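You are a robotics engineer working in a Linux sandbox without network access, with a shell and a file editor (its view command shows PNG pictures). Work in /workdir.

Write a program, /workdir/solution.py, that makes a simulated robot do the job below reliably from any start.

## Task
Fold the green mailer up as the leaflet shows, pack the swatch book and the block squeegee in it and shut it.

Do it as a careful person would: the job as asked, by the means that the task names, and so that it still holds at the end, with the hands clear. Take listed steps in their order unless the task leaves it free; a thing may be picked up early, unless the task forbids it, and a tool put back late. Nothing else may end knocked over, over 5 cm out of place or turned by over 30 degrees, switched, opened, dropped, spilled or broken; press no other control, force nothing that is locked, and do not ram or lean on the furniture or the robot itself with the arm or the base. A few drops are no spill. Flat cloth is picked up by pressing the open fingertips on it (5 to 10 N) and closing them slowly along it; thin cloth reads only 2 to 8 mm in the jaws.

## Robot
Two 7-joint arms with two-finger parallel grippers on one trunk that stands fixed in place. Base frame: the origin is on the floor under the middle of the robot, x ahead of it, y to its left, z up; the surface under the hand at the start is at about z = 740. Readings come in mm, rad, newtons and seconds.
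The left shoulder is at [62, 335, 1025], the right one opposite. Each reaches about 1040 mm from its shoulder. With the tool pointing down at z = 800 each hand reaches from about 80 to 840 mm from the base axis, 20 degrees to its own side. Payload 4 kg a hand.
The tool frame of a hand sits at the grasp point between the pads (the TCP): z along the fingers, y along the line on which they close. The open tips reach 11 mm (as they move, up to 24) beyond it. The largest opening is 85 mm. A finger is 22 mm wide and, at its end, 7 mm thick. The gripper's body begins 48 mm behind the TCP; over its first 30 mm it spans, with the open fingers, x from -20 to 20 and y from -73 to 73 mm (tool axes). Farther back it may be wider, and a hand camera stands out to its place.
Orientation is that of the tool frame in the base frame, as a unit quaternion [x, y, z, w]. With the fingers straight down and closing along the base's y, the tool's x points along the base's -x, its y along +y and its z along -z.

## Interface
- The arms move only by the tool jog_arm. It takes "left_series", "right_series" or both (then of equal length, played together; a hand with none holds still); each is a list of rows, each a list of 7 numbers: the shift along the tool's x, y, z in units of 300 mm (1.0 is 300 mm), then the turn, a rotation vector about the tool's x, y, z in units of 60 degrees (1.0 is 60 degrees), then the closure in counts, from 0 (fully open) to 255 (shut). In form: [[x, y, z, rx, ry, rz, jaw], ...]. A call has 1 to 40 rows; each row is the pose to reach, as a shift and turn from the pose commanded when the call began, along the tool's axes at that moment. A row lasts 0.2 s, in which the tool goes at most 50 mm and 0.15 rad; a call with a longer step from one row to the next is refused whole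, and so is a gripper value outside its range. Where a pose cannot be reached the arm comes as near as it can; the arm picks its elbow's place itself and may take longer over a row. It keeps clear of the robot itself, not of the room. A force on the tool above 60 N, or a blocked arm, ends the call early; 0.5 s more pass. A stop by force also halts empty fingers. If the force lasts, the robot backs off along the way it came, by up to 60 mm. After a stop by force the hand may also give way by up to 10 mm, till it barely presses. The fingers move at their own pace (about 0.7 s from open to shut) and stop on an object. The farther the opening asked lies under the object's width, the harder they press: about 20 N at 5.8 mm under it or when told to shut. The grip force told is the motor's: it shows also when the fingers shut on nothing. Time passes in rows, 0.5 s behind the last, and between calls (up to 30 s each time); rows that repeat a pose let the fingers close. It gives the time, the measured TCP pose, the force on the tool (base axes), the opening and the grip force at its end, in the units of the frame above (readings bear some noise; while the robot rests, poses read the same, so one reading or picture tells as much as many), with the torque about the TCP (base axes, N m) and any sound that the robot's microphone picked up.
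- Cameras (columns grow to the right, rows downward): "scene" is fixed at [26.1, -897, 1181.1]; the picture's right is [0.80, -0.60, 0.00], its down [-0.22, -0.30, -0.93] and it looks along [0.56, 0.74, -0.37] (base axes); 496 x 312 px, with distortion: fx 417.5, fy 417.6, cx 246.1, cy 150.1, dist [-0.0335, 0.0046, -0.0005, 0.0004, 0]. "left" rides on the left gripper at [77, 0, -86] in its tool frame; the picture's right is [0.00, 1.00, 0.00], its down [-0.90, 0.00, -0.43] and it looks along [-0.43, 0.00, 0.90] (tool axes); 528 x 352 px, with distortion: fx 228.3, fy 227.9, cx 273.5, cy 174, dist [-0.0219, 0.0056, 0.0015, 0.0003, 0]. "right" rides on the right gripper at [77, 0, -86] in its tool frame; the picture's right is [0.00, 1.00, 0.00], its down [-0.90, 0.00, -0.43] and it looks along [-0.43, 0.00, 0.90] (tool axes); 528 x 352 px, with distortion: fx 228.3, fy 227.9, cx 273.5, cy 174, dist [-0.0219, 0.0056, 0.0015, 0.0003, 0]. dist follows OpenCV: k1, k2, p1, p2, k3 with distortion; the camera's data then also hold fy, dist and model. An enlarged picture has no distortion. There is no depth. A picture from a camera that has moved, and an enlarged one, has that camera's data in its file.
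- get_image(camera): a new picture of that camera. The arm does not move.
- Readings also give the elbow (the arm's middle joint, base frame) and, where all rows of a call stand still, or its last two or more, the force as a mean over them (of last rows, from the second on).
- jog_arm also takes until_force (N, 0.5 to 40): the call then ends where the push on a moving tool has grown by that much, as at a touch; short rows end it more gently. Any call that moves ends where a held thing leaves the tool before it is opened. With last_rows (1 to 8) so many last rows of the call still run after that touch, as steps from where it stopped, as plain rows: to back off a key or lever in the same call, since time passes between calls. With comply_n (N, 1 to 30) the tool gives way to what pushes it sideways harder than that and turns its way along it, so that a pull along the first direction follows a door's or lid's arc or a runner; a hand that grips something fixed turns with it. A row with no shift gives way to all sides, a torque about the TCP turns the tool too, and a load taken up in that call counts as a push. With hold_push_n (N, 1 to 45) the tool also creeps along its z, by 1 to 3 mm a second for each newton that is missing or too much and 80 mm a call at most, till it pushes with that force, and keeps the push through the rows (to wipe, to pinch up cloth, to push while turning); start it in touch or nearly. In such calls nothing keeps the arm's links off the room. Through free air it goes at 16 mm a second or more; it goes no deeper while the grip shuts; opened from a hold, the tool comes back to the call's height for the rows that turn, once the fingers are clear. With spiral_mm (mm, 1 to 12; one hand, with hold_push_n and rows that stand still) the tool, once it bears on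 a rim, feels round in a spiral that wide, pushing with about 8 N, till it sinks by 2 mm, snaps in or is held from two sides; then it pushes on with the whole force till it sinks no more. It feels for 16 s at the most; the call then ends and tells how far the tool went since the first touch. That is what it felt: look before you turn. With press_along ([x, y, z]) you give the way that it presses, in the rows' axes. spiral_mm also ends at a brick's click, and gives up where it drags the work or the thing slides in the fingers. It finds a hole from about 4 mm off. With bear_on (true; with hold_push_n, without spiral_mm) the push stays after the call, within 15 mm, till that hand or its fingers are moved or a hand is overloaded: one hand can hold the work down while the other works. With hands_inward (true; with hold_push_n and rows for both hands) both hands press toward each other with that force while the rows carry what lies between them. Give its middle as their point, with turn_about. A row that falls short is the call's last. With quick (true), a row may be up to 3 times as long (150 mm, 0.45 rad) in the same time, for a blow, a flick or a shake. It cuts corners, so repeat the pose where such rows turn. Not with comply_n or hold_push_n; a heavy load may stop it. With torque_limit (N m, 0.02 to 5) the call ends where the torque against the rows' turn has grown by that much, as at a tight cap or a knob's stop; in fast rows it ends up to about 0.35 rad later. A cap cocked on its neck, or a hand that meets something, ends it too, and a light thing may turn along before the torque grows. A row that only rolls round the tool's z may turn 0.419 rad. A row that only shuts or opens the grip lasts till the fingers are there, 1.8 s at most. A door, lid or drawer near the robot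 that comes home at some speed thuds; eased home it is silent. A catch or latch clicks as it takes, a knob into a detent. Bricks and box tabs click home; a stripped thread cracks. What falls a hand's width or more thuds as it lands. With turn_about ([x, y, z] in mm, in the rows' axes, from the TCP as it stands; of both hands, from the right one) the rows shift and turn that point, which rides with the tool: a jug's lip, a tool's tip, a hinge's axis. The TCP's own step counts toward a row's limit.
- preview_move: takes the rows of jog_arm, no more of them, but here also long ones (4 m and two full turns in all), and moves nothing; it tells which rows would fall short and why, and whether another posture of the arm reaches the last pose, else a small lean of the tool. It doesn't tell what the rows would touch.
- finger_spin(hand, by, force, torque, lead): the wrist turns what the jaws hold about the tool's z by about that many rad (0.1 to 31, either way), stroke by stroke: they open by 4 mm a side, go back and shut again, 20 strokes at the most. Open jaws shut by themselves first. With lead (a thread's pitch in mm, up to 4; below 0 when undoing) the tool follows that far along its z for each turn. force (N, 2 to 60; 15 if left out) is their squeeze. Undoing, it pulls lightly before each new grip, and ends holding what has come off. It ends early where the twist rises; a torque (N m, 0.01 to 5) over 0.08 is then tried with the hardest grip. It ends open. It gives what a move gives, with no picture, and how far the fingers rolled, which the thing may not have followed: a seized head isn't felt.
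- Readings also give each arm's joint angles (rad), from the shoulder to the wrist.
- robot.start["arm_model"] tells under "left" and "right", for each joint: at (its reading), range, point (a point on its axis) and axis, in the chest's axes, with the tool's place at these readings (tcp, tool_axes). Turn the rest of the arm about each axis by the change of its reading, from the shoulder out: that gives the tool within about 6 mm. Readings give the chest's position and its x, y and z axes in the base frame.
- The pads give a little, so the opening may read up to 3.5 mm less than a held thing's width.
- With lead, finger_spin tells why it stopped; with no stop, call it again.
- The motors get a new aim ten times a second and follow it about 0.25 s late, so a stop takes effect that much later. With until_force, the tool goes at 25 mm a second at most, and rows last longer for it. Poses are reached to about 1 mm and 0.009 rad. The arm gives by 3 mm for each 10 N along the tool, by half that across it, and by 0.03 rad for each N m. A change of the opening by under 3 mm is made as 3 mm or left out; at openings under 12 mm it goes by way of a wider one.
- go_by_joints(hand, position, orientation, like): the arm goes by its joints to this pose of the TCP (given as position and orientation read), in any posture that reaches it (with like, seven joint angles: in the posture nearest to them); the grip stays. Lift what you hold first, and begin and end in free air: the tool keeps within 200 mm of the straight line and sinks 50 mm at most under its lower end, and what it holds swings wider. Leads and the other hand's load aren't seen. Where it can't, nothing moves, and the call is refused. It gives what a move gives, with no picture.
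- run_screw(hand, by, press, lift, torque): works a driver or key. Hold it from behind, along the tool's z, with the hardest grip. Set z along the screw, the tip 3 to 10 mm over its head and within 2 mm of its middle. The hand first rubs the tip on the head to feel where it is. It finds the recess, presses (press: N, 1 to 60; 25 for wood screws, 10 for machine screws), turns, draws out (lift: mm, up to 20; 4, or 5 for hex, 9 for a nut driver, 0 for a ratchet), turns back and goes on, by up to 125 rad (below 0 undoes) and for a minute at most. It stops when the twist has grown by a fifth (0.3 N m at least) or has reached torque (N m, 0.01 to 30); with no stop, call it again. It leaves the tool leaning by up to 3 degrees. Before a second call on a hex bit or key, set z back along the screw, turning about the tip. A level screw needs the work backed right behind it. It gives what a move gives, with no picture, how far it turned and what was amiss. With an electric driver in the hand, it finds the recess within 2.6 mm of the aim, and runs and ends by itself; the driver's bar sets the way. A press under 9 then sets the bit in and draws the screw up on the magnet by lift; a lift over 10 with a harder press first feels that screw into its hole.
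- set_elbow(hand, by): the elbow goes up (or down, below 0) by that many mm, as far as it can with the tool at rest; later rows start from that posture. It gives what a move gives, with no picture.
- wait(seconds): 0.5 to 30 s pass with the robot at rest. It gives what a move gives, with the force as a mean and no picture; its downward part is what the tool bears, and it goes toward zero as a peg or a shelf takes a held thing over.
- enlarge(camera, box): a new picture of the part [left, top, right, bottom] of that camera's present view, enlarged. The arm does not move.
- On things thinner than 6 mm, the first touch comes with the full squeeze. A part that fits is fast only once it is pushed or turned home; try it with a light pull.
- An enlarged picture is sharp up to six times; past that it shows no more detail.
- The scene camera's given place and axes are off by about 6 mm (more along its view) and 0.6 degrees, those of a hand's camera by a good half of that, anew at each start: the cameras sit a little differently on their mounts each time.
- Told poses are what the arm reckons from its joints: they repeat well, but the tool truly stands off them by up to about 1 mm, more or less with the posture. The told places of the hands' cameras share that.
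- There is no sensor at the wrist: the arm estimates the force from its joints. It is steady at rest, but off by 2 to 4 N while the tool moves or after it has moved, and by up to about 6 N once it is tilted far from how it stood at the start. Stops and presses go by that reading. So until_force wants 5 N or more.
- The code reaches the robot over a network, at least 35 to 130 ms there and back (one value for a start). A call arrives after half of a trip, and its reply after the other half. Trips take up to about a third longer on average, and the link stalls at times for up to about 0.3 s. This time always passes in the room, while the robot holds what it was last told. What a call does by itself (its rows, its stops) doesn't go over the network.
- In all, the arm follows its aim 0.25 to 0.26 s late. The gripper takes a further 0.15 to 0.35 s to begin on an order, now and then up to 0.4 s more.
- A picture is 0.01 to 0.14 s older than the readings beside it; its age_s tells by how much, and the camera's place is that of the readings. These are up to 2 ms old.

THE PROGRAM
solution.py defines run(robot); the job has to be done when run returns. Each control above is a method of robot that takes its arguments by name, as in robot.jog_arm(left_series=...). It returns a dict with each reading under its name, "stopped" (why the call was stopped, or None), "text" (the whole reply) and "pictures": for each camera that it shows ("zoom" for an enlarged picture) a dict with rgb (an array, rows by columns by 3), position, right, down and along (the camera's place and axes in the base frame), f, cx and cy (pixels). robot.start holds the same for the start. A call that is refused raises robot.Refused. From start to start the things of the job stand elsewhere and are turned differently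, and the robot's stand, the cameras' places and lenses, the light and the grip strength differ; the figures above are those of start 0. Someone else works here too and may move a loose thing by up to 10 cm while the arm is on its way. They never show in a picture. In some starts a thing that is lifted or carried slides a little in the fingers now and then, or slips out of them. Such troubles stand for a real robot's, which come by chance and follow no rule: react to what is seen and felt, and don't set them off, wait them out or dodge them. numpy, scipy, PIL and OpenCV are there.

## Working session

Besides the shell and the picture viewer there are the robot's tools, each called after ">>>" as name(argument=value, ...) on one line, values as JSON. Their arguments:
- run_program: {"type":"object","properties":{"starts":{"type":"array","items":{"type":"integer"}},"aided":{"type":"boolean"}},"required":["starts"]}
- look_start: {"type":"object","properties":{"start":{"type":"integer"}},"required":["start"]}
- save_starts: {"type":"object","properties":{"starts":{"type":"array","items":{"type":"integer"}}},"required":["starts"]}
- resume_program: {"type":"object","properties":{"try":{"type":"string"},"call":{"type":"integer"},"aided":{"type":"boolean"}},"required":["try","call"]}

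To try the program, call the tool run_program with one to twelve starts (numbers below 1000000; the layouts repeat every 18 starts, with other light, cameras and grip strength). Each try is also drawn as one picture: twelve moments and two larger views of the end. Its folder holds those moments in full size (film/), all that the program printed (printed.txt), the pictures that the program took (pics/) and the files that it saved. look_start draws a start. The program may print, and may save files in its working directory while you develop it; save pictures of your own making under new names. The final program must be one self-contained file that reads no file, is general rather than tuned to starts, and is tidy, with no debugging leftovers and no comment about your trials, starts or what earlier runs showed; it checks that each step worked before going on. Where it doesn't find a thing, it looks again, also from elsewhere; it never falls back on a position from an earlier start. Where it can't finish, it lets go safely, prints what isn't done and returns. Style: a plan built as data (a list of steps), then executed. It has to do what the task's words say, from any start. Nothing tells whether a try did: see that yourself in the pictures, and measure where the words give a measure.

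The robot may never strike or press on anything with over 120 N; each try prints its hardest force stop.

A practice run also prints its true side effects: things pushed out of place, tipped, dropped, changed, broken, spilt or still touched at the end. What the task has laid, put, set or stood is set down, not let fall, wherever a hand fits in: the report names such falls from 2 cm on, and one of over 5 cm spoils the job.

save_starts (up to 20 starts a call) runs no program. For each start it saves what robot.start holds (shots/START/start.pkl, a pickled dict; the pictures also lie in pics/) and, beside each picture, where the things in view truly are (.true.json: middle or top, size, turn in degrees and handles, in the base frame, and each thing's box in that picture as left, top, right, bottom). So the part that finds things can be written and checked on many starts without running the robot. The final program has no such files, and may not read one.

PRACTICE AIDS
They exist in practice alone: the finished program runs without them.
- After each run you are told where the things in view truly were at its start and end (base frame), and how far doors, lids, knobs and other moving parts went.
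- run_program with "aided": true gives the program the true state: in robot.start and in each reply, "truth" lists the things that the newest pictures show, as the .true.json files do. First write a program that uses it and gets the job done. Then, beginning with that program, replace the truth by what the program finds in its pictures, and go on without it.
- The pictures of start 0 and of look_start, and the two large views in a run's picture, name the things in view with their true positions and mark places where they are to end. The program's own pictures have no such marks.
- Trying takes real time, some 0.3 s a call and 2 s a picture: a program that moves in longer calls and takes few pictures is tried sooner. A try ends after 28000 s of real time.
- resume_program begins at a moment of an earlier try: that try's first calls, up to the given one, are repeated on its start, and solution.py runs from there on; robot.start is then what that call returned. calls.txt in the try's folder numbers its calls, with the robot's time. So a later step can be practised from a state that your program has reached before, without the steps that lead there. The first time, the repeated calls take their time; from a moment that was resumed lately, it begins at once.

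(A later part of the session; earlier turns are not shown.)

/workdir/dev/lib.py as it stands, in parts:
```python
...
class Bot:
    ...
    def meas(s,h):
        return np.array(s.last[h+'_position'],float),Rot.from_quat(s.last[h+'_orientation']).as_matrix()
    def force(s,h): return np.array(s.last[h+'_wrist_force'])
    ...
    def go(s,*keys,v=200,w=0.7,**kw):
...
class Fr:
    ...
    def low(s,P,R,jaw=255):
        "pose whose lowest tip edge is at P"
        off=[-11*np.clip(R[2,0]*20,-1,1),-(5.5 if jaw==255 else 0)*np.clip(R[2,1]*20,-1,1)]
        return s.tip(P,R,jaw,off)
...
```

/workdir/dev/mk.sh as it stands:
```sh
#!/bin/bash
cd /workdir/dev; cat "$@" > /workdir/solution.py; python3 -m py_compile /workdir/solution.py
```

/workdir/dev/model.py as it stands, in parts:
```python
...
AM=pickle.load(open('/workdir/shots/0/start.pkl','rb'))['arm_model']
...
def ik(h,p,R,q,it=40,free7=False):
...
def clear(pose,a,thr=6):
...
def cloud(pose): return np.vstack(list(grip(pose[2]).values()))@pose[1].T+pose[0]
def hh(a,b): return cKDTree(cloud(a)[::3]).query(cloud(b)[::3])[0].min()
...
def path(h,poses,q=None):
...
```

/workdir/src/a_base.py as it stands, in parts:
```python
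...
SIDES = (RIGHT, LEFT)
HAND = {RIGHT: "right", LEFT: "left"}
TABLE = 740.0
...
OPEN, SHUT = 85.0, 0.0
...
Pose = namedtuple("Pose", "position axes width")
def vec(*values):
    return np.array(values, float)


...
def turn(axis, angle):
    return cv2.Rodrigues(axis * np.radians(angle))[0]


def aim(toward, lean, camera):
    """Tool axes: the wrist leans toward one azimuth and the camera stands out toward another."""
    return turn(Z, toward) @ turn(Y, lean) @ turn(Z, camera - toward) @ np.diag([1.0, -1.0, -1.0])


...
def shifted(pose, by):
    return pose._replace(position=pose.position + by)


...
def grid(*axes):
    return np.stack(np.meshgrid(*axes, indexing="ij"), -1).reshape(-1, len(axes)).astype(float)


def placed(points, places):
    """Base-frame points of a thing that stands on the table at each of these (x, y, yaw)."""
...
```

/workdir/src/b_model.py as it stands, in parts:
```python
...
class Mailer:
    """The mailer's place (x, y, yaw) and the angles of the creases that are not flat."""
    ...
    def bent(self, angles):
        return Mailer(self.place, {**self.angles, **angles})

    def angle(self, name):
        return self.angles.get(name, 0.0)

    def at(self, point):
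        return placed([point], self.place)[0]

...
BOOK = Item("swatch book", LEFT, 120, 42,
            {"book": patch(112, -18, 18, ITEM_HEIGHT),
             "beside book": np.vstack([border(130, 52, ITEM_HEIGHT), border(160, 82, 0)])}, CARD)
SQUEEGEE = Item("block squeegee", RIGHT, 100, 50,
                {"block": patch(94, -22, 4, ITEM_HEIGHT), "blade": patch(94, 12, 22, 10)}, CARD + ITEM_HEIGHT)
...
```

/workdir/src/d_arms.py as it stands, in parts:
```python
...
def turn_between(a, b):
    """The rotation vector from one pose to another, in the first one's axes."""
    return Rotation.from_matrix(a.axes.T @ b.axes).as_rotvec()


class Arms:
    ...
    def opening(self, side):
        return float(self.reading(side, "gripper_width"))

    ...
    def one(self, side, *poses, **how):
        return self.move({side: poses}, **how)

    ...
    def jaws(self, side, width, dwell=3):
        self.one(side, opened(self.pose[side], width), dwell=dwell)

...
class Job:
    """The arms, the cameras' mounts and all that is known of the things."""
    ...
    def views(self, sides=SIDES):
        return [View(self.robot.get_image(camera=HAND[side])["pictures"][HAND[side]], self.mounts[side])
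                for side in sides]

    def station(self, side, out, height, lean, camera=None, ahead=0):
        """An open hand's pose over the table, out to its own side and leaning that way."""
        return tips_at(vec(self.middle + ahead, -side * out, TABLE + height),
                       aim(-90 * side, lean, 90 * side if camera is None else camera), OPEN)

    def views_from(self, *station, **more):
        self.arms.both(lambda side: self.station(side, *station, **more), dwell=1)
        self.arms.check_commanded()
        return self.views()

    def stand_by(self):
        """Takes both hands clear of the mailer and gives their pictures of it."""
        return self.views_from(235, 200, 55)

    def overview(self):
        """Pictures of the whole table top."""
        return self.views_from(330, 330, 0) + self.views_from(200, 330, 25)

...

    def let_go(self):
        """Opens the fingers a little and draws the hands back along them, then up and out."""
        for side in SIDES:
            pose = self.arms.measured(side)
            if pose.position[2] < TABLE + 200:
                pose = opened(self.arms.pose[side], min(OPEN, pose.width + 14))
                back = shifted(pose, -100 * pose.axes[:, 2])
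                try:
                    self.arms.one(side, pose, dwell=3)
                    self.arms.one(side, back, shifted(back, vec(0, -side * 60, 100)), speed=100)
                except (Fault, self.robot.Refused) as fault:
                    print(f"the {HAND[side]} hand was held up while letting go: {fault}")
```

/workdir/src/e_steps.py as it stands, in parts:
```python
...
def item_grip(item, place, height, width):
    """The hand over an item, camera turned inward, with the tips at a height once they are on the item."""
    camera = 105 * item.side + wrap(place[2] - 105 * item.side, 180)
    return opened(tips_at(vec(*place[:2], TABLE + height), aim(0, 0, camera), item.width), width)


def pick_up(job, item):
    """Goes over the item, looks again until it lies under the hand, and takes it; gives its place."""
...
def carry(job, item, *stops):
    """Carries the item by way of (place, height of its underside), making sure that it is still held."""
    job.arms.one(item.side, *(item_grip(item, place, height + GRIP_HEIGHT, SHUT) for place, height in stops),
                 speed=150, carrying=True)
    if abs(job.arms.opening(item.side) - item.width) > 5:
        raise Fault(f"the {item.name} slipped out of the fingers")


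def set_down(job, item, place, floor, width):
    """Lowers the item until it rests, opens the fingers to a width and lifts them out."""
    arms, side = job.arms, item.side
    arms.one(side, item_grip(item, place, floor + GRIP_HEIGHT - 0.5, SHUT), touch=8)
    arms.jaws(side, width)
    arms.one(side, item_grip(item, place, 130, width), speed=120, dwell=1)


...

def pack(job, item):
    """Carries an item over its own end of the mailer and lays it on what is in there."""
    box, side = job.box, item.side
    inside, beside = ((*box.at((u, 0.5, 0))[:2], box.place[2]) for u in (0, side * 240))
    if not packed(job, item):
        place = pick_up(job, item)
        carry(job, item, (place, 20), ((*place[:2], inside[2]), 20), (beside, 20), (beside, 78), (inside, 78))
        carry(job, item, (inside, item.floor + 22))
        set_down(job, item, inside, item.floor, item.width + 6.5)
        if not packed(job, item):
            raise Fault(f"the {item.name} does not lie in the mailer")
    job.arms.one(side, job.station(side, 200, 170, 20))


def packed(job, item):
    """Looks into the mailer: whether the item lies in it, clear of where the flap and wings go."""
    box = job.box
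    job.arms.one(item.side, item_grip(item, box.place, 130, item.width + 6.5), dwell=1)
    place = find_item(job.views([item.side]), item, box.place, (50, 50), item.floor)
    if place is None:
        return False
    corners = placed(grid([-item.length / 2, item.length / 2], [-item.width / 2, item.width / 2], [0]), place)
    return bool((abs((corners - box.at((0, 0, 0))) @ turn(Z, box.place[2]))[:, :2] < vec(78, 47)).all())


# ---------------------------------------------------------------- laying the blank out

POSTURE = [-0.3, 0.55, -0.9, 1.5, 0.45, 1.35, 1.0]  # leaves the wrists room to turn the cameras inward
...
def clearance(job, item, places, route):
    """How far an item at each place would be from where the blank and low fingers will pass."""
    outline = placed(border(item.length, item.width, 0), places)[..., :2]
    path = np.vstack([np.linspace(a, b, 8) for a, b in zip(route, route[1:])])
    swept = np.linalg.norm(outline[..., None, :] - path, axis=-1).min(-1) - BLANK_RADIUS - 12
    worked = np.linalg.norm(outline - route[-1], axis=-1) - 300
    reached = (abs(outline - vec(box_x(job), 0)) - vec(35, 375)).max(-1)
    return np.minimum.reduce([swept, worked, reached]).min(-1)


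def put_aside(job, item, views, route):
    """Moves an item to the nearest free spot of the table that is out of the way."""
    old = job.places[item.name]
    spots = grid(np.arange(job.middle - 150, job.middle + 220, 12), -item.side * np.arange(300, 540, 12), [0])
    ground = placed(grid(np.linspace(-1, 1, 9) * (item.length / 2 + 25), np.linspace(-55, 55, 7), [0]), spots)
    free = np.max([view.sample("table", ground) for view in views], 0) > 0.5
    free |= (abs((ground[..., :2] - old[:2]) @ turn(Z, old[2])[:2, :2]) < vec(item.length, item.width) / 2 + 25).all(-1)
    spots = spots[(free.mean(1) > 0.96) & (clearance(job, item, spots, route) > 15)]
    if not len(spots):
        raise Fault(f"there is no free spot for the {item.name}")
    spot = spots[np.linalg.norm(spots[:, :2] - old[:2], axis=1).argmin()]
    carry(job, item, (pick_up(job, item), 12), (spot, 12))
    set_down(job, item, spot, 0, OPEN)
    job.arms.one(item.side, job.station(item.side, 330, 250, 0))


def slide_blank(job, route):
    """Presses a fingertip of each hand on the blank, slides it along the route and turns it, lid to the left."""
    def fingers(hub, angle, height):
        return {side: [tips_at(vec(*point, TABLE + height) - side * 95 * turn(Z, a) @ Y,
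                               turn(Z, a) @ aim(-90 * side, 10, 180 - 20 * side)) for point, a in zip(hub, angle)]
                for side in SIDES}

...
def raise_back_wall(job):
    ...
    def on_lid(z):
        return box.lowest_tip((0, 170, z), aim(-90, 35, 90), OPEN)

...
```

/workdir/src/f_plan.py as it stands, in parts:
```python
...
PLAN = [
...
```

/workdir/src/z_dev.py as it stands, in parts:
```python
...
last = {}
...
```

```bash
    """Sweeps an ear or a wing round with one finger and squeezes it flat onto its panel, so that it stays square.

    jaws_at(out, inward, width, squeezing) is the pose with that finger at a place off the hinge.
    """
    arms = job.arms
    arms.one(side, jaws_at(75, -48, 48), jaws_at(32, -48, 48))
    sweep = ((32, -10), (31, 8), (24, 18), (14, 25), (3, 27), (-10, 26), (-22, 24))
    arms.one(side, *(jaws_at(*place, 48) for place in sweep), speed=100)
    arms.one(side, jaws_at(-22, 4.5, 9, True), dwell=5)
    arms.one(side, jaws_at(-22, 14, 15, True), jaws_at(-20, 23, 24, True), pause=1)
    arms.one(side, jaws_at(-5, 24, 24, True), jaws_at(20, 24, 24, True), speed=60)
    arms.one(side, jaws_at(75, 24, 24, True))


def fold_ears(job, side):
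    take_wall(job, -side)
    job.arms.one(side, beside(job.box, side))
    for name, end in (("front ear", -1), ("back ear", 1)):
        def jaws_at(out, inward, width, squeezing=False):
            tilt = turn(X, 0 if squeezing else -7 * end)
            place = tilt @ vec(side * (89.9 + out), -end * (inward - width / 2), 32)
            return job.box.tips(vec(0, end * 56.5, 1.5) + place, tilt @ from_side(side, 70), width)

        if job.box.angle(f"{HAND[side]} {name}") < 70:
            fold_tab_over(job, side, jaws_at)
    job.arms.one(side, beside(job.box, side))
    release_wall(job, -side)


def roll_side_wall(job, side):
    """Raises the outer wall, rolls the inner one over the ears and presses its tabs into their slots."""
    arms, box = job.arms, job.box

    def tips(u, z, lean, width=SHUT, v=0):
        return box.tips((side * u, v, z), aim(90 - 90 * side, lean, -90), width)

    def outer_finger(u, z, lean, width):
        cos, sin = cos_sin(lean)
        return tips(u - width / 2 * cos, z + width / 2 * sin, lean, width)

    take_wall(job, -side)
    clicks, outer = arms.clicks, box.angle(f"{HAND[side]} outer wall")
    if outer < 80:
        arms.one(side, tips(250, 100, 45))
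        if outer < 25:
            arms.move({side: [tips(240, 8, 48)], -side: [wall_grip(box, -side, roll=6)]}, dwell=1)
            arms.one(side, tips(205, 8, 48))
            arms.move({side: [tips(200, 20, 48), tips(185, 45, 50), tips(165, 66, 55)],
                       -side: [wall_grip(box, -side)]}, dwell=1)
        rolling = ((175, 38, 55, 42), (160, 40, 55, 42), (136, 50, 55, 42), (115, 52, 55, 42), (104, 50, 55, 42),
                   (96, 45, 55, 42), (96, 44, 40, 42), (96, 43, 25, 42), (95.5, 40, 10, 42), (95.5, 36, 0, 42),
                   (95.5, 30, 0, 36), (95.5, 22, 0, 30), (95.5, 15, 0, 25))
        arms.one(side, *(outer_finger(*stage) for stage in rolling), speed=100, pause=1, dwell=2)
        arms.one(side, outer_finger(95.5, 15, 0, 19), dwell=3)
        arms.one(side, tips(90.5, 17, 0), tips(90, 20, 0), pause=2)
        arms.one(side, tips(88, 20, 0, 24), dwell=3)
        arms.one(side, tips(88, 78, 0, 24))
    else:
        arms.one(side, tips(110, 130, 0))
    for v in (0, -20, 15):
        if arms.clicks < clicks + 2:
            arms.one(side, tips(86, 74, 0, v=v), dwell=3)
            arms.one(side, tips(86, 52, 0, v=v), speed=40, dwell=3)
            arms.one(side, tips(86, 74, 0, v=v))
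    arms.one(side, tips(86, 110, 0), tips(200, 170, 20, v=-20))
    release_wall(job, -side)
    if arms.clicks == clicks and outer < 80:
        raise Fault("the tabs were not heard to click")


# ---------------------------------------------------------------- the lid

def along_lid(angle):
    """The directions along a panel that leans at this angle, and across it toward its inner face."""
    cos, sin = cos_sin(angle)
    return vec(0, cos, sin), vec(0, -sin, cos)


def lid_slope(box):
    return box.angle("back wall") + box.angle("lid")


def lid_jaws(box, side, slope, u, inward=0, width=SHUT):
    """The hand at its own end of the lid, jaws across the card."""
    along, across = along_lid(slope)
    return box.tips(LID_HINGE + side * u * X + 62 * along + inward * across,
                    turn(X, slope - 90) @ from_side(side, 75), width)


def take_lid(job):
    slope = lid_slope(job.box)
    job.arms.one(LEFT, *(lid_jaws(job.box, LEFT, slope, u, width=50) for u in (180, 69)))
    job.arms.pinch_card(LEFT)
    return slope


def swing_lid(job, start, end):
    job.arms.one(LEFT, *(lid_jaws(job.box, LEFT, slope, 69) for slope in np.linspace(start, end, 12)), dwell=2)


def release_lid(job, slope):
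    job.arms.jaws(LEFT, 40, 2)
    job.arms.one(LEFT, lid_jaws(job.box, LEFT, slope, 180, width=40))


def open_lid(job):
    """Bends the lid far back, so that it stays out of the way while the items go in."""
    take_wall(job, RIGHT)
    swing_lid(job, take_lid(job), 15)
    swing_lid(job, 15, 53)
    release_lid(job, 53)
    release_wall(job, RIGHT)


def fold_flap(job):
    """Folds the flap only part of the way: what it springs back will hold the lid shut."""
    along, across = along_lid(85)

    def finger(angle, radius=42, back=0):
        cos, sin = cos_sin(angle)
        clear = 1.5 * cos + 11 * np.clip((90 - angle) / 20, -1, 1) + back
        return job.box.tips(LID_HINGE + 10 * X + (LID_LENGTH + radius * cos + 1.5 * sin) * along
                            + (radius * sin - clear) * across, aim(0, 0, -90))

    swing_lid(job, take_lid(job), 85)
    job.arms.one(RIGHT, job.box.tips((150, 60, 260), aim(0, 0, -90)), finger(0, 90, 30), finger(0, 42, 30))
    job.arms.one(RIGHT, *map(finger, range(0, 129, 8)), speed=100, dwell=5)
    job.arms.one(RIGHT, *(finger(angle, 46) for angle in range(128, 60, -12)), finger(50, 90),
                 job.box.tips((170, 0, 250), aim(0, 0, -90)))
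    swing_lid(job, 85, 74)
    release_lid(job, 74)


def fold_wing(job, side):
    slope = lid_slope(job.box) + 3
    take_wall(job, -side)
    job.arms.one(side, job.box.tips((side * 220, 90, 200), from_side(side, 55), 48))
    fold_tab_over(job, side, lambda out, inward, width, squeezing=False:
                  lid_jaws(job.box, side, slope, 82 + out, inward - width / 2, width))
    release_wall(job, -side)


def shut_lid(job):
    """One hand bears on a side wall; the other draws the lid forward and steers the flap in between its fingers."""
    arms, box = job.arms, job.box
    upright = from_side(LEFT, 0)

    def holder(z, out=0):
        return box.tips((89.5 + out, 0, 64 + z), from_side(RIGHT, 85), 60, (-11, 0))

    def hook(slope):
        along, _ = along_lid(slope)
        z = min(152, (LID_HINGE + LID_LENGTH * along)[2] - 17) if slope > 90 else 152
        radius = LID_LENGTH if slope < 90 else (z - LID_HINGE[2]) / along[2]
        return box.tips((-10, LID_HINGE[1] + radius * along[1] + 1.5 - OPEN / 2, z), upright, OPEN)

    def fork(slope, flap, flap_radius=35, tilt=None, width=None):
        (along, across), (down_flap, across_flap) = along_lid(slope), along_lid(slope + flap)
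        crease = LID_HINGE + LID_LENGTH * along
        on_lid, on_flap = crease - 20 * along - 1.5 * across, crease + flap_radius * down_flap - 1.5 * across_flap
        if tilt is None:
            tilt = min(115, np.degrees(np.arctan2(*(on_flap - on_lid)[:0:-1])) % 360 - 90)
            up, forward = along_lid(tilt)
            on_lid = on_lid - along * ((on_lid - on_flap) @ up) / (along @ up)
            width = (on_flap - on_lid) @ forward
        return box.tips(on_lid + along_lid(tilt)[1] * width / 2 - 10 * X, turn(X, tilt - 90) @ upright, width)

    slope = lid_slope(box)
    first = hook(min(slope - 11, 140))
    arms.move({LEFT: [box.tips((-180, 40, 260), upright, OPEN), shifted(first, 70 * Z)],
               RIGHT: [holder(25, 60), holder(12)]})
    arms.one(RIGHT, holder(-9), speed=60, dwell=2)
    if slope < 155:
        arms.one(LEFT, first, speed=80)
        if slope < 119:
            arms.one(LEFT, *map(hook, np.linspace(slope + 2, 118, 6)), fork(119, 68, tilt=66, width=OPEN),
                     *(fork(angle, 68, tilt=66, width=50) for angle in (120, 120, 121)), speed=80, pause=1)
        tucking = ((124, 68), (125, 78), (127, 88), (130, 98), (135, 106), (142, 112), (149, 112), (154, 112),
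                   (158, 110, 33), (162, 106, 28))
        arms.one(LEFT, *(fork(max(angle, min(slope + 2, 142)), *rest) for angle, *rest in tucking), speed=80, pause=1)
        arms.one(LEFT, *(box.tips((-10, v, z), upright, 66) for v, z in ((-28, 78), (-30, 58))), speed=40, dwell=2)
        arms.one(LEFT, box.tips((-10, -30, 110), upright, 66), speed=60)
    arms.one(LEFT, box.tips((-10, -38, 120), upright), dwell=3)
    arms.one(LEFT, box.tips((-10, -38, 58), upright), speed=40, dwell=3)
    arms.one(LEFT, box.tips((-10, -38, 160), upright), speed=80)
    arms.one(RIGHT, holder(20), holder(40, 70))


E
cat > f_plan.py <<'E'
# ---------------------------------------------------------------- the plan

# folds: for each crease that a step moves, the angle expected of it and the least and most that will do
Step = namedtuple("Step", "name action arguments folds", defaults=((), None))
ATTEMPTS = 3


def on_side(side, names, angles):
    return {f"{HAND[side]} {name}": angles for name in names}


PLAN = [
    Step("take up the working posture", take_posture),
    Step("lay the blank out", lay_out),
    Step("calibrate the cameras", calibrate),
    Step("raise the front wall", raise_front_wall, (),
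         {"front wall": (87, 75, 105), **{f"{hand} front ear": (-30, -60, 110) for hand in HAND.values()}}),
    Step("raise the back wall", raise_back_wall, (),
         {"back wall": (83, 72, 105), "lid": (1, -20, 20), "flap": (3, -30, 60),
          **{f"{hand} back ear": (-15, -60, 110) for hand in HAND.values()}}),
    Step("turn the mailer's front to the robot", turn_to_front),
    *(Step(f"fold the {HAND[side]} ears in", fold_ears, (side,),
           on_side(side, ("front ear", "back ear"), (89, 70, 110))) for side in (LEFT, RIGHT)),
    *(Step(f"roll the {HAND[side]} side wall in", roll_side_wall, (side,),
           {**on_side(side, ("outer wall",), (90, 82, 100)),
            **on_side(side, ("wall top", "inner wall"), (90, 60, 120))}) for side in (RIGHT, LEFT)),
    Step("bend the lid back", open_lid, (), {"back wall": (89, 80, 100), "lid": (-35, -60, -22)}),
    *(Step(f"pack the {item.name}", pack, (item,), {}) for item in ITEMS),
    Step("fold the flap", fold_flap, (), {"lid": (-17, -40, 10), "flap": (67, 50, 100)}),
    *(Step(f"fold the {HAND[side]} wing", fold_wing, (side,), on_side(side, ("wing",), (88, 76, 110)))
      for side in SIDES),
    Step("shut the lid", shut_lid, (), {"lid": (90, 85, 100), "flap": (88, 70, 110)}),
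]


def attempt(job, step):
    """Carries a step out once and looks at what came of it; gives what is amiss, or None."""
    amiss = None
    try:
        step.action(job, *step.arguments)
    except (Fault, job.robot.Refused) as fault:
        amiss = str(fault)
        job.let_go()
    if step.folds is not None:
        job.look({name: expected for name, (expected, _, _) in step.folds.items()})
        for name, (_, least, most) in step.folds.items():
            if not least <= job.box.angle(name) <= most:
                amiss = amiss or f"the {name} stands at {job.box.angle(name):.0f} degrees"
    return amiss


def carry_out(job, step):
    for _ in range(ATTEMPTS):
        amiss = attempt(job, step)
        if amiss is None:
            return
        print(f"{step.name}: {amiss}")
    raise Fault(f"it failed {ATTEMPTS} times")


def run(robot):
    job = Job(robot)
    for number, step in enumerate(PLAN):
        try:
            carry_out(job, step)
        except (Fault, robot.Refused) as fault:
            job.let_go()
            print(f"Gave up: {fault}. Not done:", "; ".join(rest.name for rest in PLAN[number:]))
            return
    print("The mailer is folded, packed and shut.")
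E
cat > z_dev.py <<'E'


# ================= dev only
import json, time, traceback
np.set_printoptions(precision=1, suppress=True, linewidth=220)
class Spy:
    def __init__(s, r): s.r, s.n, s.truth, s.start, s.Refused, s.clock = r, 0, {}, r.start, r.Refused, 0; s.note(r.start); s.peak = 0
    def note(s, rep):
        for t in rep.get('truth', []): s.truth[t['name'].replace('green mailer ', '')] = t
        s.clock = rep.get('clock', s.clock)
    def __getattr__(s, name):
        def call(**k):
            rep = getattr(s.r, name)(**k); s.n += 1; s.note(rep)
            if name in ('jog_arm', 'go_by_joints'):
                s.peak = max([s.peak] + [np.linalg.norm(rep[h + '_wrist_force']) for h in ('left', 'right')])
                fn = [f.name for f in traceback.extract_stack() if f.name not in ('move', 'one', 'both', 'play', 'call')][-1]
                ex = [l[:150] for l in rep['text'].split('\n') if 'heard' in l or 'out of reach' in l]
                if rep['stopped'] or ex: print('   ', s.n, fn, (rep['stopped'] or '')[:75], *ex)
                LOG.write(f"{s.n} {fn} t={s.clock} " + ' | '.join(f"{h[0]} {np.array(rep[h+'_position'])} F{np.array(rep[h+'_wrist_force'])} w{rep[h+'_gripper_width']} q{np.round(rep[h+'_joint angles'],2).tolist()}" for h in ('left', 'right')) + '\n'); LOG.flush()
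            return rep
        return call
LOG = open('log.txt', 'w')
short = lambda n: ''.join(w[0] for w in n.split())
_attempt, _fit, _misfit, _find = attempt, fit_outline, misfit, find_item
last = {}
def fit_outline(*a):
    r = _fit(*a); last['n'] = r[1]; return r
def misfit(*a):
    last['m'] = _misfit(*a); last.setdefault('ms', []).append(round(float(last['m']), 3)); return last['m']
def find_item(views, item, *a):
    p = _find(views, item, *a); t = SPY.truth.get(item.name)
    if t: LOG.write(f"item {item.name} {p} true {t['centre']} {t['yaw']} tilt {t['tilt']}\n")
    return p
def attempt(job, step):
    SPY.peak = 0; last.clear(); amiss = 'x'
    try:
        amiss = _attempt(job, step); return amiss
    finally:
        T, o = SPY.truth, ''
        if job.box is not None:
            t = T.get('green mailer')
            o = f"{job.box.place}" + (f" e{job.box.place - vec(*t['centre'][:2], t['yaw'])}" if t else '') + f" n{last.get('n')} m{last.get('ms')}"
            for n in PANELS:
                tn = T.get('tuck flap' if n == 'flap' else n.replace('wing', 'lid wing'), {}).get('now')
                a = job.box.angle(n)
                if n in (step.folds or {}) or (tn is not None and abs(tn - a) > 12 and 'wall top' not in n and 'inner' not in n): o += f" {short(n)}={a:.0f}" + (f"/{tn:.0f}" if tn is not None else '')
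            LOG.write('STATE ' + json.dumps(dict(step=PLAN.index(step), call=SPY.n + BASE, ok=amiss is None, place=job.box.place.tolist(), angles={k: float(v) for k, v in job.box.angles.items()}, middle=float(job.middle), places={k: list(map(float, v)) for k, v in job.places.items()}, mounts={k: v.tolist() for k, v in job.mounts.items()})) + '\n'); LOG.flush()
        print(f"[{SPY.n + BASE}] {SPY.clock:.0f}s {PLAN.index(step)} {step.action.__name__} F{SPY.peak:.0f} {o}", *([job.mounts[s] * [1, 1, 1, 57.3, 57.3, 57.3] for s in SIDES] if step.action is calibrate else []))
BASE, STATE, STOP = 0, None, 99
def run(robot):
    global SPY, BASE
    SPY = Spy(robot); job = Job(SPY); first = 0
    if STATE:
        job.box = Mailer(STATE['place'], STATE['angles']); job.middle = STATE['middle']; BASE = STATE['call']
        job.places = {k: vec(*v) for k, v in STATE['places'].items()}
        for k, v in STATE['mounts'].items(): job.mounts[int(k)][:] = v
        first = STATE['step'] + STATE['ok']
    for number, step in list(enumerate(PLAN))[first:STOP + 1]:
        try: carry_out(job, step)
        except (Fault, robot.Refused) as fault:
            job.let_go(); print(f"Gave up: {fault}. at", step.name); return
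    print("DONE")
E
cat > mk.sh <<'E'
#!/bin/bash
# mk.sh            final build;  mk.sh dev [stop] [run call]   dev build, optionally resuming
cd /workdir/src; cat a_base.py b_model.py c_vision.py d_arms.py e_steps.py f_plan.py > ../solution.py
if [ "$1" = dev ]; then cat z_dev.py >> ../solution.py; echo "STOP = ${2:-99}" >> ../solution.py
  if [ -n "$3" ]; then echo "STATE = json.loads('''$(grep -h "^STATE.*\"call\": $4," ../runs/$3*/log.txt | tail -1 | cut -c7-)''')" >> ../solution.py; fi
  [ -f x_try.py ] && cat x_try.py >> ../solution.py
fi
python3 -m py_compile ../solution.py && wc -l ../solution.py
E
chmod +x mk.sh; ./mk.sh dev
```

```text
1220 ../solution.py
```

```bash
cd /workdir/src; python3 - <<'E'
s=open('d_arms.py').read()
a=s.index("    def let_go(self)")
s=s[:a]+'''    def let_go(self):
        """Sets down what is carried, opens the fingers a little and draws the hands back along them, then up."""
        arms = self.arms
        for side in SIDES:
            height = arms.pose[side].position[2] - TABLE
            try:
                if arms.pose[side].width == SHUT and arms.opening(side) > 30:
                    arms.one(side, shifted(arms.pose[side], (23 - height) * Z), touch=8)
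                if height < 200:
                    arms.jaws(side, min(OPEN, arms.opening(side) + (7 if arms.opening(side) > 30 else 20)))
                    back = shifted(arms.pose[side], -100 * arms.pose[side].axes[:, 2])
                    arms.one(side, back, shifted(back, vec(0, -side * 60, 80)), speed=100)
            except (Fault, self.robot.Refused) as fault:
                print(f"the {HAND[side]} hand was held up while letting go: {fault}")


'''
open('d_arms.py','w').write(s)
s=open('e_steps.py').read()
a=s.index("def pack(job"); b=s.index("# ---------------------------------------------------------------- laying")
s=s[:a]+'''def pack(job, item):
    """Carries an item over its own end of the mailer and lays it on what is in there."""
    inside, outside = ((*job.box.at((u, 0.5, 0))[:2], job.box.place[2]) for u in (0, item.side * 240))
    place = pick_up(job, item)
    carry(job, item, (place, 20), ((*place[:2], inside[2]), 20), (outside, 20), (outside, 78), (inside, 78))
    carry(job, item, (inside, item.floor + 22))
    set_down(job, item, inside, item.floor, item.width + 6.5)


def check_packed(job, item):
    """Looks into the mailer: the item has to lie in it, clear of where the flap and wings go."""
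    box = job.box
    job.arms.one(item.side, item_grip(item, box.place, 130, OPEN), dwell=1)
    place = find_item(job.views([item.side]), item, box.place, (50, 50), item.floor)
    job.arms.one(item.side, job.station(item.side, 235, 200, 55))
    if place is None:
        return f"the {item.name} is not in the mailer"
    corners = placed(grid([-item.length / 2, item.length / 2], [-item.width / 2, item.width / 2], [0]), place)
    if (abs((corners - box.at((0, 0, 0))) @ turn(Z, box.place[2]))[:, :2] > vec(78, 47)).any():
        return f"the {item.name} lies askew in the mailer"
    return None


'''+s[b:]
s=s.replace('''    def fingers(hub, angle, height):''','''    def fingers(hubs, angles, height):''').replace("for point, a in zip(hub, angle)]","for point, a in zip(hubs, angles)]")
open('e_steps.py','w').write(s)
s=open('f_plan.py').read()
s=s.replace('''Step = namedtuple("Step", "name action arguments folds", defaults=((), None))''','''# check: a further look, which gives what is amiss or None
Step = namedtuple("Step", "name action arguments folds check", defaults=((), None, None))''')
s=s.replace("pack, (item,), {})","pack, (item,), {}, check_packed)")
s=s.replace('''    return amiss

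''','''    return step.check(job, *step.arguments) if step.check else amiss

''',1)
open('f_plan.py','w').write(s)
E
cat > t_mock.py <<'E'
import sys,traceback; sys.path.insert(0,'../dev')
import model as m
exec(''.join(open(f).read() for f in ('a_base.py','b_model.py','c_vision.py','d_arms.py','e_steps.py','f_plan.py')))
np.set_printoptions(precision=1,suppress=True,linewidth=200)
XM=float(sys.argv[1]); REC=[]
class Mock:
    Refused=KeyError
    def __init__(s):
        s.P={'left':Pose(vec(500,200,1020),aim(0,0,180),85),'right':Pose(vec(500,-200,1020),aim(0,0,180),85)}; s.grip=3; s.start=s.rep()
    def rep(s,text=''):
        r={'stopped':None,'text':text}
        for h,p in s.P.items(): r[h+'_position']=p.position; r[h+'_orientation']=Rotation.from_matrix(p.axes).as_quat(); r[h+'_gripper_width']=max(p.width,s.grip)
        return r
    def go_by_joints(s,hand,position,orientation,like): s.P[hand]=Pose(vec(*position),Rotation.from_quat(orientation).as_matrix(),85); return s.rep()
    def jog_arm(s,left_series=None,right_series=None,**k):
        st=[f for f in traceback.extract_stack() if f.name not in('move','one','both','play','jog_arm','jaws','pinch_card')]; P0=dict(s.P)
        for i in range(len(left_series or right_series)):
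            for h,ser in (('left',left_series),('right',right_series)):
                if ser:
                    r=vec(*ser[i]); p=Pose(P0[h].position+P0[h].axes@r[:3]*300,P0[h].axes@Rotation.from_rotvec(r[3:6]*np.radians(60)).as_matrix(),85*(1-r[6]/255))
                    assert np.linalg.norm(p.position-s.P[h].position)<50 and np.linalg.norm(turn_between(p,s.P[h]))<.15
                    s.P[h]=p
            REC.append((CUR,f'{st[-1].name}:{st[-1].lineno}',dict(s.P),job.box))
        return s.rep('heard: click, click' if st[-1].name=='roll_side_wall' and 'speed=40' in LINES[st[-1].lineno-1] else '')
LINES=''.join(open(f).read() for f in ('a_base.py','b_model.py','c_vision.py','d_arms.py','e_steps.py','f_plan.py')).split('\n')
Job.views=lambda s,sides=SIDES:[]
def look(s,e): s.stand_by(); s.box=s.box.bent(e)
Job.look=look
find_item=lambda v,item,around,*a: vec(*around)
rb=Mock(); job=Job(rb); job.middle=XM; job.box=Mailer((XM,-45,0)); job.places={BOOK.name:vec(600,360,0),SQUEEGEE.name:vec(600,-360,0)}
for CUR,st in enumerate(PLAN):
    rb.grip=st.arguments[0].width if st.action is pack else 3
    if st.action is lay_out:
        job.overview(); job.box=Mailer((XM+40,-200,112)); slide_blank(job,np.array([(XM+40,-200),(XM,-200),(XM,0),(XM,0)])); job.box=Mailer((XM,-45,-112)); slide_blank(job,np.array([(XM,0)]*4)); job.box=Mailer((XM,-45,0)); job.overview()
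    elif st.action is calibrate: job.views_from(140,230,0,camera=180,ahead=-30); job.views_from(170,300,25); job.views_from(140,230,0,camera=0,ahead=30); job.stand_by()
    else:
        a=attempt(job,st)
        if a: print(st.name,a)
print(len(REC),'rows')
q={h:np.array(POSTURE) for h in HAND.values()}; last={}; out={}; low=[]
K={'fw':'front wall','bw':'back wall','l':'lid','tf':'flap'}
for c,h in (('r','right'),('l','left')): K.update({c+'fe':h+' front ear',c+'be':h+' back ear',c+'lw':h+' wing',c+'ow':h+' outer wall',c+'wt':h+' wall top',c+'iw':h+' inner wall'})
for n,(cur,tag,P,box) in enumerate(REC):
    o=out.setdefault((cur,tag),{})
    for h,p in P.items():
        if h in last and np.allclose(last[h].position,p.position) and np.allclose(last[h].axes,p.axes): continue
        q[h],e,_=m.ik(h,p.position,p.axes,q[h],it=40 if h not in last else 10); last[h]=p; lim=np.array(m.AM[h]['range']); mg=np.minimum(q[h]-lim[:,0],lim[:,1]-q[h])
        if e>1.5 or mg.min()<.12: o[h[0]+'ik']=f'{e:.0f}/j{mg.argmin()+1}:{mg.min():.2f}'
        G=m.cloud((p.position,p.axes,255*(1-p.width/85)))
        if cur>2 and PLAN[cur].action is not pack: low.append(G[G[:,2]<TABLE+26][::7])
        if len(sys.argv)>2 and any(t in tag for t in('views_from','check_packed','carry','pick_up')):
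            Mz=turn(Z,box.place[2]); c=m.clear((Mz.T@(p.position-box.at((0,0,0))),Mz.T@p.axes,255*(1-p.width/85)),{k:box.bent({k:v[0] for k,v in (PLAN[cur].folds or {}).items()}).angle(v) for k,v in K.items()},15)
            if c: o['box']=min(o.get('box',(99,)),min((v,k) for k,v in c.items()))
    if n%3==0:
        d=m.hh(*[(p.position,p.axes,255*(1-p.width/85)) for p in P.values()]) if np.linalg.norm(P['left'].position-P['right'].position)<330 else 99
        if d<35: o['hh']=min(o.get('hh',99),round(d))
for k,o in out.items():
    if o: print(k,o)
G=np.vstack(low)-vec(XM,0,TABLE); G=G[np.hypot(G[:,0],G[:,1])>275]
for z in (17,21,26):
    g=G[G[:,2]<z]; print(z,len(g),g.min(0) if len(g) else '',g.max(0) if len(g) else '')
E
time python3 t_mock.py 475 c; python3 t_mock.py 435; python3 t_mock.py 565
```

```text
1584 rows
(4, 'lift_edge:785') {'hh': 3}
(4, 'lift_edge:786') {'hh': 8}
(7, 'fold_tab_over:905') {'rik': '0/j7:0.11'}
(16, 'shut_lid:1071') {'rik': '0/j7:0.12'}
17 325 [-143.  -319.3    5. ] [143.  319.3  17. ]
21 664 [-167.5 -347.1    5. ] [167.5 347.1  21. ]
26 1148 [-190.6 -348.8    5. ] [190.6 348.8  25.9]
1586 rows
(4, 'lift_edge:785') {'hh': 3}
(4, 'lift_edge:786') {'hh': 8}
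(6, 'fold_tab_over:908') {'lik': '0/j7:0.10'}
(6, 'fold_tab_over:909') {'lik': '0/j7:0.09'}
(6, 'fold_tab_over:910') {'lik': '0/j7:0.11'}
(7, 'fold_tab_over:905') {'rik': '0/j7:0.12'}
(7, 'fold_tab_over:908') {'rik': '0/j7:0.10'}
(7, 'fold_tab_over:909') {'rik': '0/j7:0.09'}
(7, 'fold_tab_over:910') {'rik': '0/j7:0.11'}
17 325 [-143.  -319.3    5. ] [143.  319.3  17. ]
21 664 [-167.5 -347.1    5. ] [167.5 347.1  21. ]
26 1148 [-190.6 -348.8    5. ] [190.6 348.8  25.9]
1584 rows
(1, 'slide_blank:736') {'rik': '0/j7:0.12'}
(4, 'lift_edge:785') {'hh': 3}
(4, 'lift_edge:786') {'hh': 8}
(4, 'raise_back_wall:844') {'lik': '0/j7:0.11'}
(6, 'fold_tab_over:905') {'lik': '0/j7:0.11'}
(7, 'fold_tab_over:905') {'rik': '0/j7:0.11'}
(16, 'shut_lid:1071') {'rik': '0/j7:0.12'}
17 470 [-257.9 -319.3    5. ] [ 53.  319.3  17. ]
21 1051 [-267.3 -347.1    5. ] [ 53.3 347.1  21. ]
26 2079 [-280.6 -348.8    5. ] [ 54.1 348.8  26. ]
real	0m19.299s
user	0m19.102s
sys	0m0.125s
```

```bash
cd /workdir/src; sed -i 's/box.lowest_tip((0, 170, z), aim(-90, 35, 90), OPEN)/box.lowest_tip((0, 165, z), aim(-90, 42, 90), OPEN)/' e_steps.py
cat >> t_mock.py <<'E'
for z in (19,24): print(z,[(x,int(abs(G[(G[:,2]<z)&(abs(G[:,0]-x)<=10)][:,1]).max(initial=0))) for x in range(-200,201,20)])
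E
python3 t_mock.py 475
```

```text
1584 rows
(4, 'lift_edge:785') {'hh': 23}
(4, 'lift_edge:786') {'hh': 30}
(7, 'fold_tab_over:905') {'rik': '0/j7:0.11'}
(16, 'shut_lid:1071') {'rik': '0/j7:0.12'}
17 325 [-143.  -319.3    5. ] [143.  319.3  17. ]
21 664 [-167.5 -347.1    5. ] [167.5 347.1  21. ]
26 1148 [-190.6 -348.8    5. ] [190.6 348.8  25.9]
19 [(-200, 0), (-180, 0), (-160, 0), (-140, 322), (-120, 315), (-100, 266), (-80, 262), (-60, 291), (-40, 294), (-20, 320), (0, 329), (20, 326), (40, 307), (60, 306), (80, 310), (100, 316), (120, 315), (140, 322), (160, 0), (180, 0), (200, 0)]
24 [(-200, 0), (-180, 220), (-160, 226), (-140, 322), (-120, 322), (-100, 279), (-80, 272), (-60, 308), (-40, 308), (-20, 346), (0, 348), (20, 341), (40, 317), (60, 323), (80, 319), (100, 323), (120, 322), (140, 322), (160, 226), (180, 220), (200, 0)]
```

```bash
cd /workdir/src; sed -i 's/vec(35, 375)/vec(170, 342)/; s/np.linspace(-1, 1, 9) \* (item.length \/ 2 + 25), np.linspace(-55, 55, 7)/np.linspace(-1, 1, 9) * (item.length \/ 2 + 25), np.linspace(-42, 42, 7)/' e_steps.py; ./mk.sh dev
```

```text
1221 ../solution.py
```

>>> run_program(starts=[9], aided=true)

```text
start 9: the program ran to its end; ended at 551 s after 298 calls; force stops 0; side effects: none; picture: runs/037_start9/film.png
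truly, at the start (base frame, mm): green mailer middle [527.0, -115.0, 741.0], turned -109.0 degrees; swatch book middle [651.0, 229.0, 749.0], turned -71.0 degrees; green mailer inside top [531.0, -116.0, 743.0], turned -109.0 degrees; block squeegee middle [637.0, -317.0, 748.0], turned -63.0 degrees; green mailer left inner wall middle [589.0, 66.0, 741.0], turned to 0.0 degrees (shut 90.0, open 0.0); green mailer left wall top middle [578.0, 35.0, 741.0], turned to 0.0 degrees (shut 90.0, open 0.0); green mailer left front ear middle [483.0, 22.0, 741.0], turned to -0.0 degrees (shut 90.0, open 0.0); green mailer left outer wall middle [567.0, 3.0, 741.0], turned to -0.0 degrees (shut 90.0, open 0.0); green mailer right inner wall middle [466.0, -296.0, 741.0], turned to 0.0 degrees (shut 90.0, open 0.0); green mailer right wall top middle [477.0, -264.0, 741.0], turned to 0.0 degrees (shut 90.0, open 0.0); green mailer right outer wall middle [487.0, -232.0, 741.0], turned to -0.0 degrees (shut 90.0, open 0.0); green mailer right front ear middle [409.0, -196.0, 741.0], turned to -0.0 degrees (shut 90.0, open 0.0); green mailer left back ear middle [646.0, -34.0, 741.0], turned to 0.0 degrees (shut 90.0, open 0.0); green mailer right back ear middle [572.0, -251.0, 741.0], turned to 0.0 degrees (shut 90.0, open 0.0); green mailer front wall middle [445.0, -87.0, 741.0], turned to 0.0 degrees (shut 90.0, open 0.0); green mailer right lid wing middle [658.0, -269.0, 741.0], turned to 0.0 degrees (shut 90.0, open 0.0)
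truly, at the end (base frame, mm): green mailer middle [467.0, -4.0, 741.0], turned -93.0 degrees; swatch book middle [738.0, 300.0, 749.0], turned 180.0 degrees; green mailer inside top [471.0, -4.0, 743.0], turned -93.0 degrees; block squeegee middle [644.0, -421.0, 748.0], turned 0.0 degrees; green mailer right lid wing middle [542.0, -112.0, 856.0], turned to 0.8 degrees (shut 90.0, open 0.0); green mailer left lid wing middle [551.0, 97.0, 856.0], turned to 1.0 degrees (shut 90.0, open 0.0); green mailer right inner wall middle [462.0, -119.0, 804.0], turned to 70.7 degrees (shut 90.0, open 0.0); green mailer right wall top middle [461.0, -143.0, 785.0], turned to 35.8 degrees (shut 90.0, open 0.0); green mailer left inner wall middle [476.0, 187.0, 742.0], turned to 0.2 degrees (shut 90.0, open 0.0); green mailer left wall top middle [475.0, 154.0, 742.0], turned to 0.4 degrees (shut 90.0, open 0.0); green mailer right outer wall middle [462.0, -120.0, 762.0], turned to 41.2 degrees (shut 90.0, open 0.0); green mailer right back ear middle [501.0, -96.0, 775.0], turned to 88.4 degrees (shut 90.0, open 0.0); green mailer left back ear middle [509.0, 85.0, 775.0], turned to 87.9 degrees (shut 90.0, open 0.0); green mailer right front ear middle [431.0, -93.0, 771.0], turned to 88.1 degrees (shut 90.0, open 0.0); green mailer left front ear middle [439.0, 88.0, 771.0], turned to 89.0 degrees (shut 90.0, open 0.0); green mailer left outer wall middle [473.0, 120.0, 742.0], turned to 0.3 degrees (shut 90.0, open 0.0)
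truly, parts that move: green mailer left inner wall turns from 90 (shut) to 0 (open) degrees: 0 at the start, 0 to 0.4 on the way, 0.2 at the end; green mailer left wall top turns from 90 (shut) to 0 (open) degrees: 0 at the start, -0.4 to 1.2 on the way, 0.4 at the end; green mailer left front ear turns from 90 (shut) to 0 (open) degrees: -0 at the start, -67.7 to 167.7 on the way, 89 at the end; green mailer left outer wall turns from 90 (shut) to 0 (open) degrees: -0 at the start, -0.7 to 5 on the way, 0.3 at the end; green mailer right inner wall turns from 90 (shut) to 0 (open) degrees: 0 at the start, -0.1 to 123 on the way, 70.7 at the end; green mailer right wall top turns from 90 (shut) to 0 (open) degrees: 0 at the start, 0 to 65.8 on the way, 35.8 at the end; green mailer right outer wall turns from 90 (shut) to 0 (open) degrees: -0 at the start, -0 to 90.5 on the way, 41.2 at the end; green mailer right front ear turns from 90 (shut) to 0 (open) degrees: -0 at the start, -67.7 to 166.2 on the way, 88.1 at the end
[2] 8s 0 take_posture F2 
[115] 209s 1 lay_out F18 [526.9 -43.1  -4.7] e[-0.1  2.9 -0.7] n184 m[0.026, 0.023, 0.033, 0.035, 0.036, 0.039, 0.04, 0.041, 0.04]
[127] 228s 2 calibrate F2 [527.  -44.4  -4.6] e[-0.   1.6 -0.6] n1129 m[0.012] [ 1.6  1.9  1.7 -0.   0.   0. ] [ 1.   3.1 10.7 -0.4 -0.3 -0.4]
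[142] 260s 3 raise_front_wall F25 [527.9 -44.3  -4.5] e[-0.1  1.7 -0.5] n352 m[0.013] fw=92/88 rfe=-32/-32 lfe=-37/-32
[164] 314s 4 raise_back_wall F26 [527.6 -46.5  -5.3] e[-0.4  0.5 -0.3] n276 m[0.011] bw=83/84 l=3/1 f=4/3 rbe=-7/-12 lbe=-8/-12
[172] 331s 5 turn_to_front F3 [474.5  -0.8 -90.4] e[-0.5  0.2 -0.4] n257 m[0.018]
[193] 362s 6 fold_ears F5 [473.7  -1.2 -90.7] e[-0.3  0.8  0.3] n272 m[0.018] lfe=89/89 lbe=90/88
[214] 394s 7 fold_ears F7 [472.3  -2.  -91.2] e[-0.7  0.  -0.2] n276 m[0.016] rfe=89/88 rbe=90/88
    222 roll_side_wall stopped in row 4 (right hand): the held thing left the tool; the commanded 
[244] 448s 8 roll_side_wall F27 [471.   -2.2 -91.6] e[0.  0.8 0.4] n276 m[0.021] row=50/50 rwt=89/36 riw=90/61
roll the right side wall in: the tabs were not heard to click
    258 roll_side_wall stopped in row 1 (right hand): the held thing left the tool; the commanded 
[271] 499s 8 roll_side_wall F25 [469.   -2.3 -92.2] e[ 0.   0.7 -0.2] n245 m[0.022] row=49/49 rwt=69/36 riw=89/69
roll the right side wall in: the tabs were not heard to click
    282 roll_side_wall stopped in row 1 (right hand): the held thing left the tool; the commanded 
[298] 551s 8 roll_side_wall F29 [466.9  -2.6 -92.8] e[-0.1  1.4  0.2] n294 m[0.018] row=41/41 rwt=91/36 riw=96/71
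roll the right side wall in: the tabs were not heard to click
Gave up: it failed 3 times. at roll the right side wall in
```

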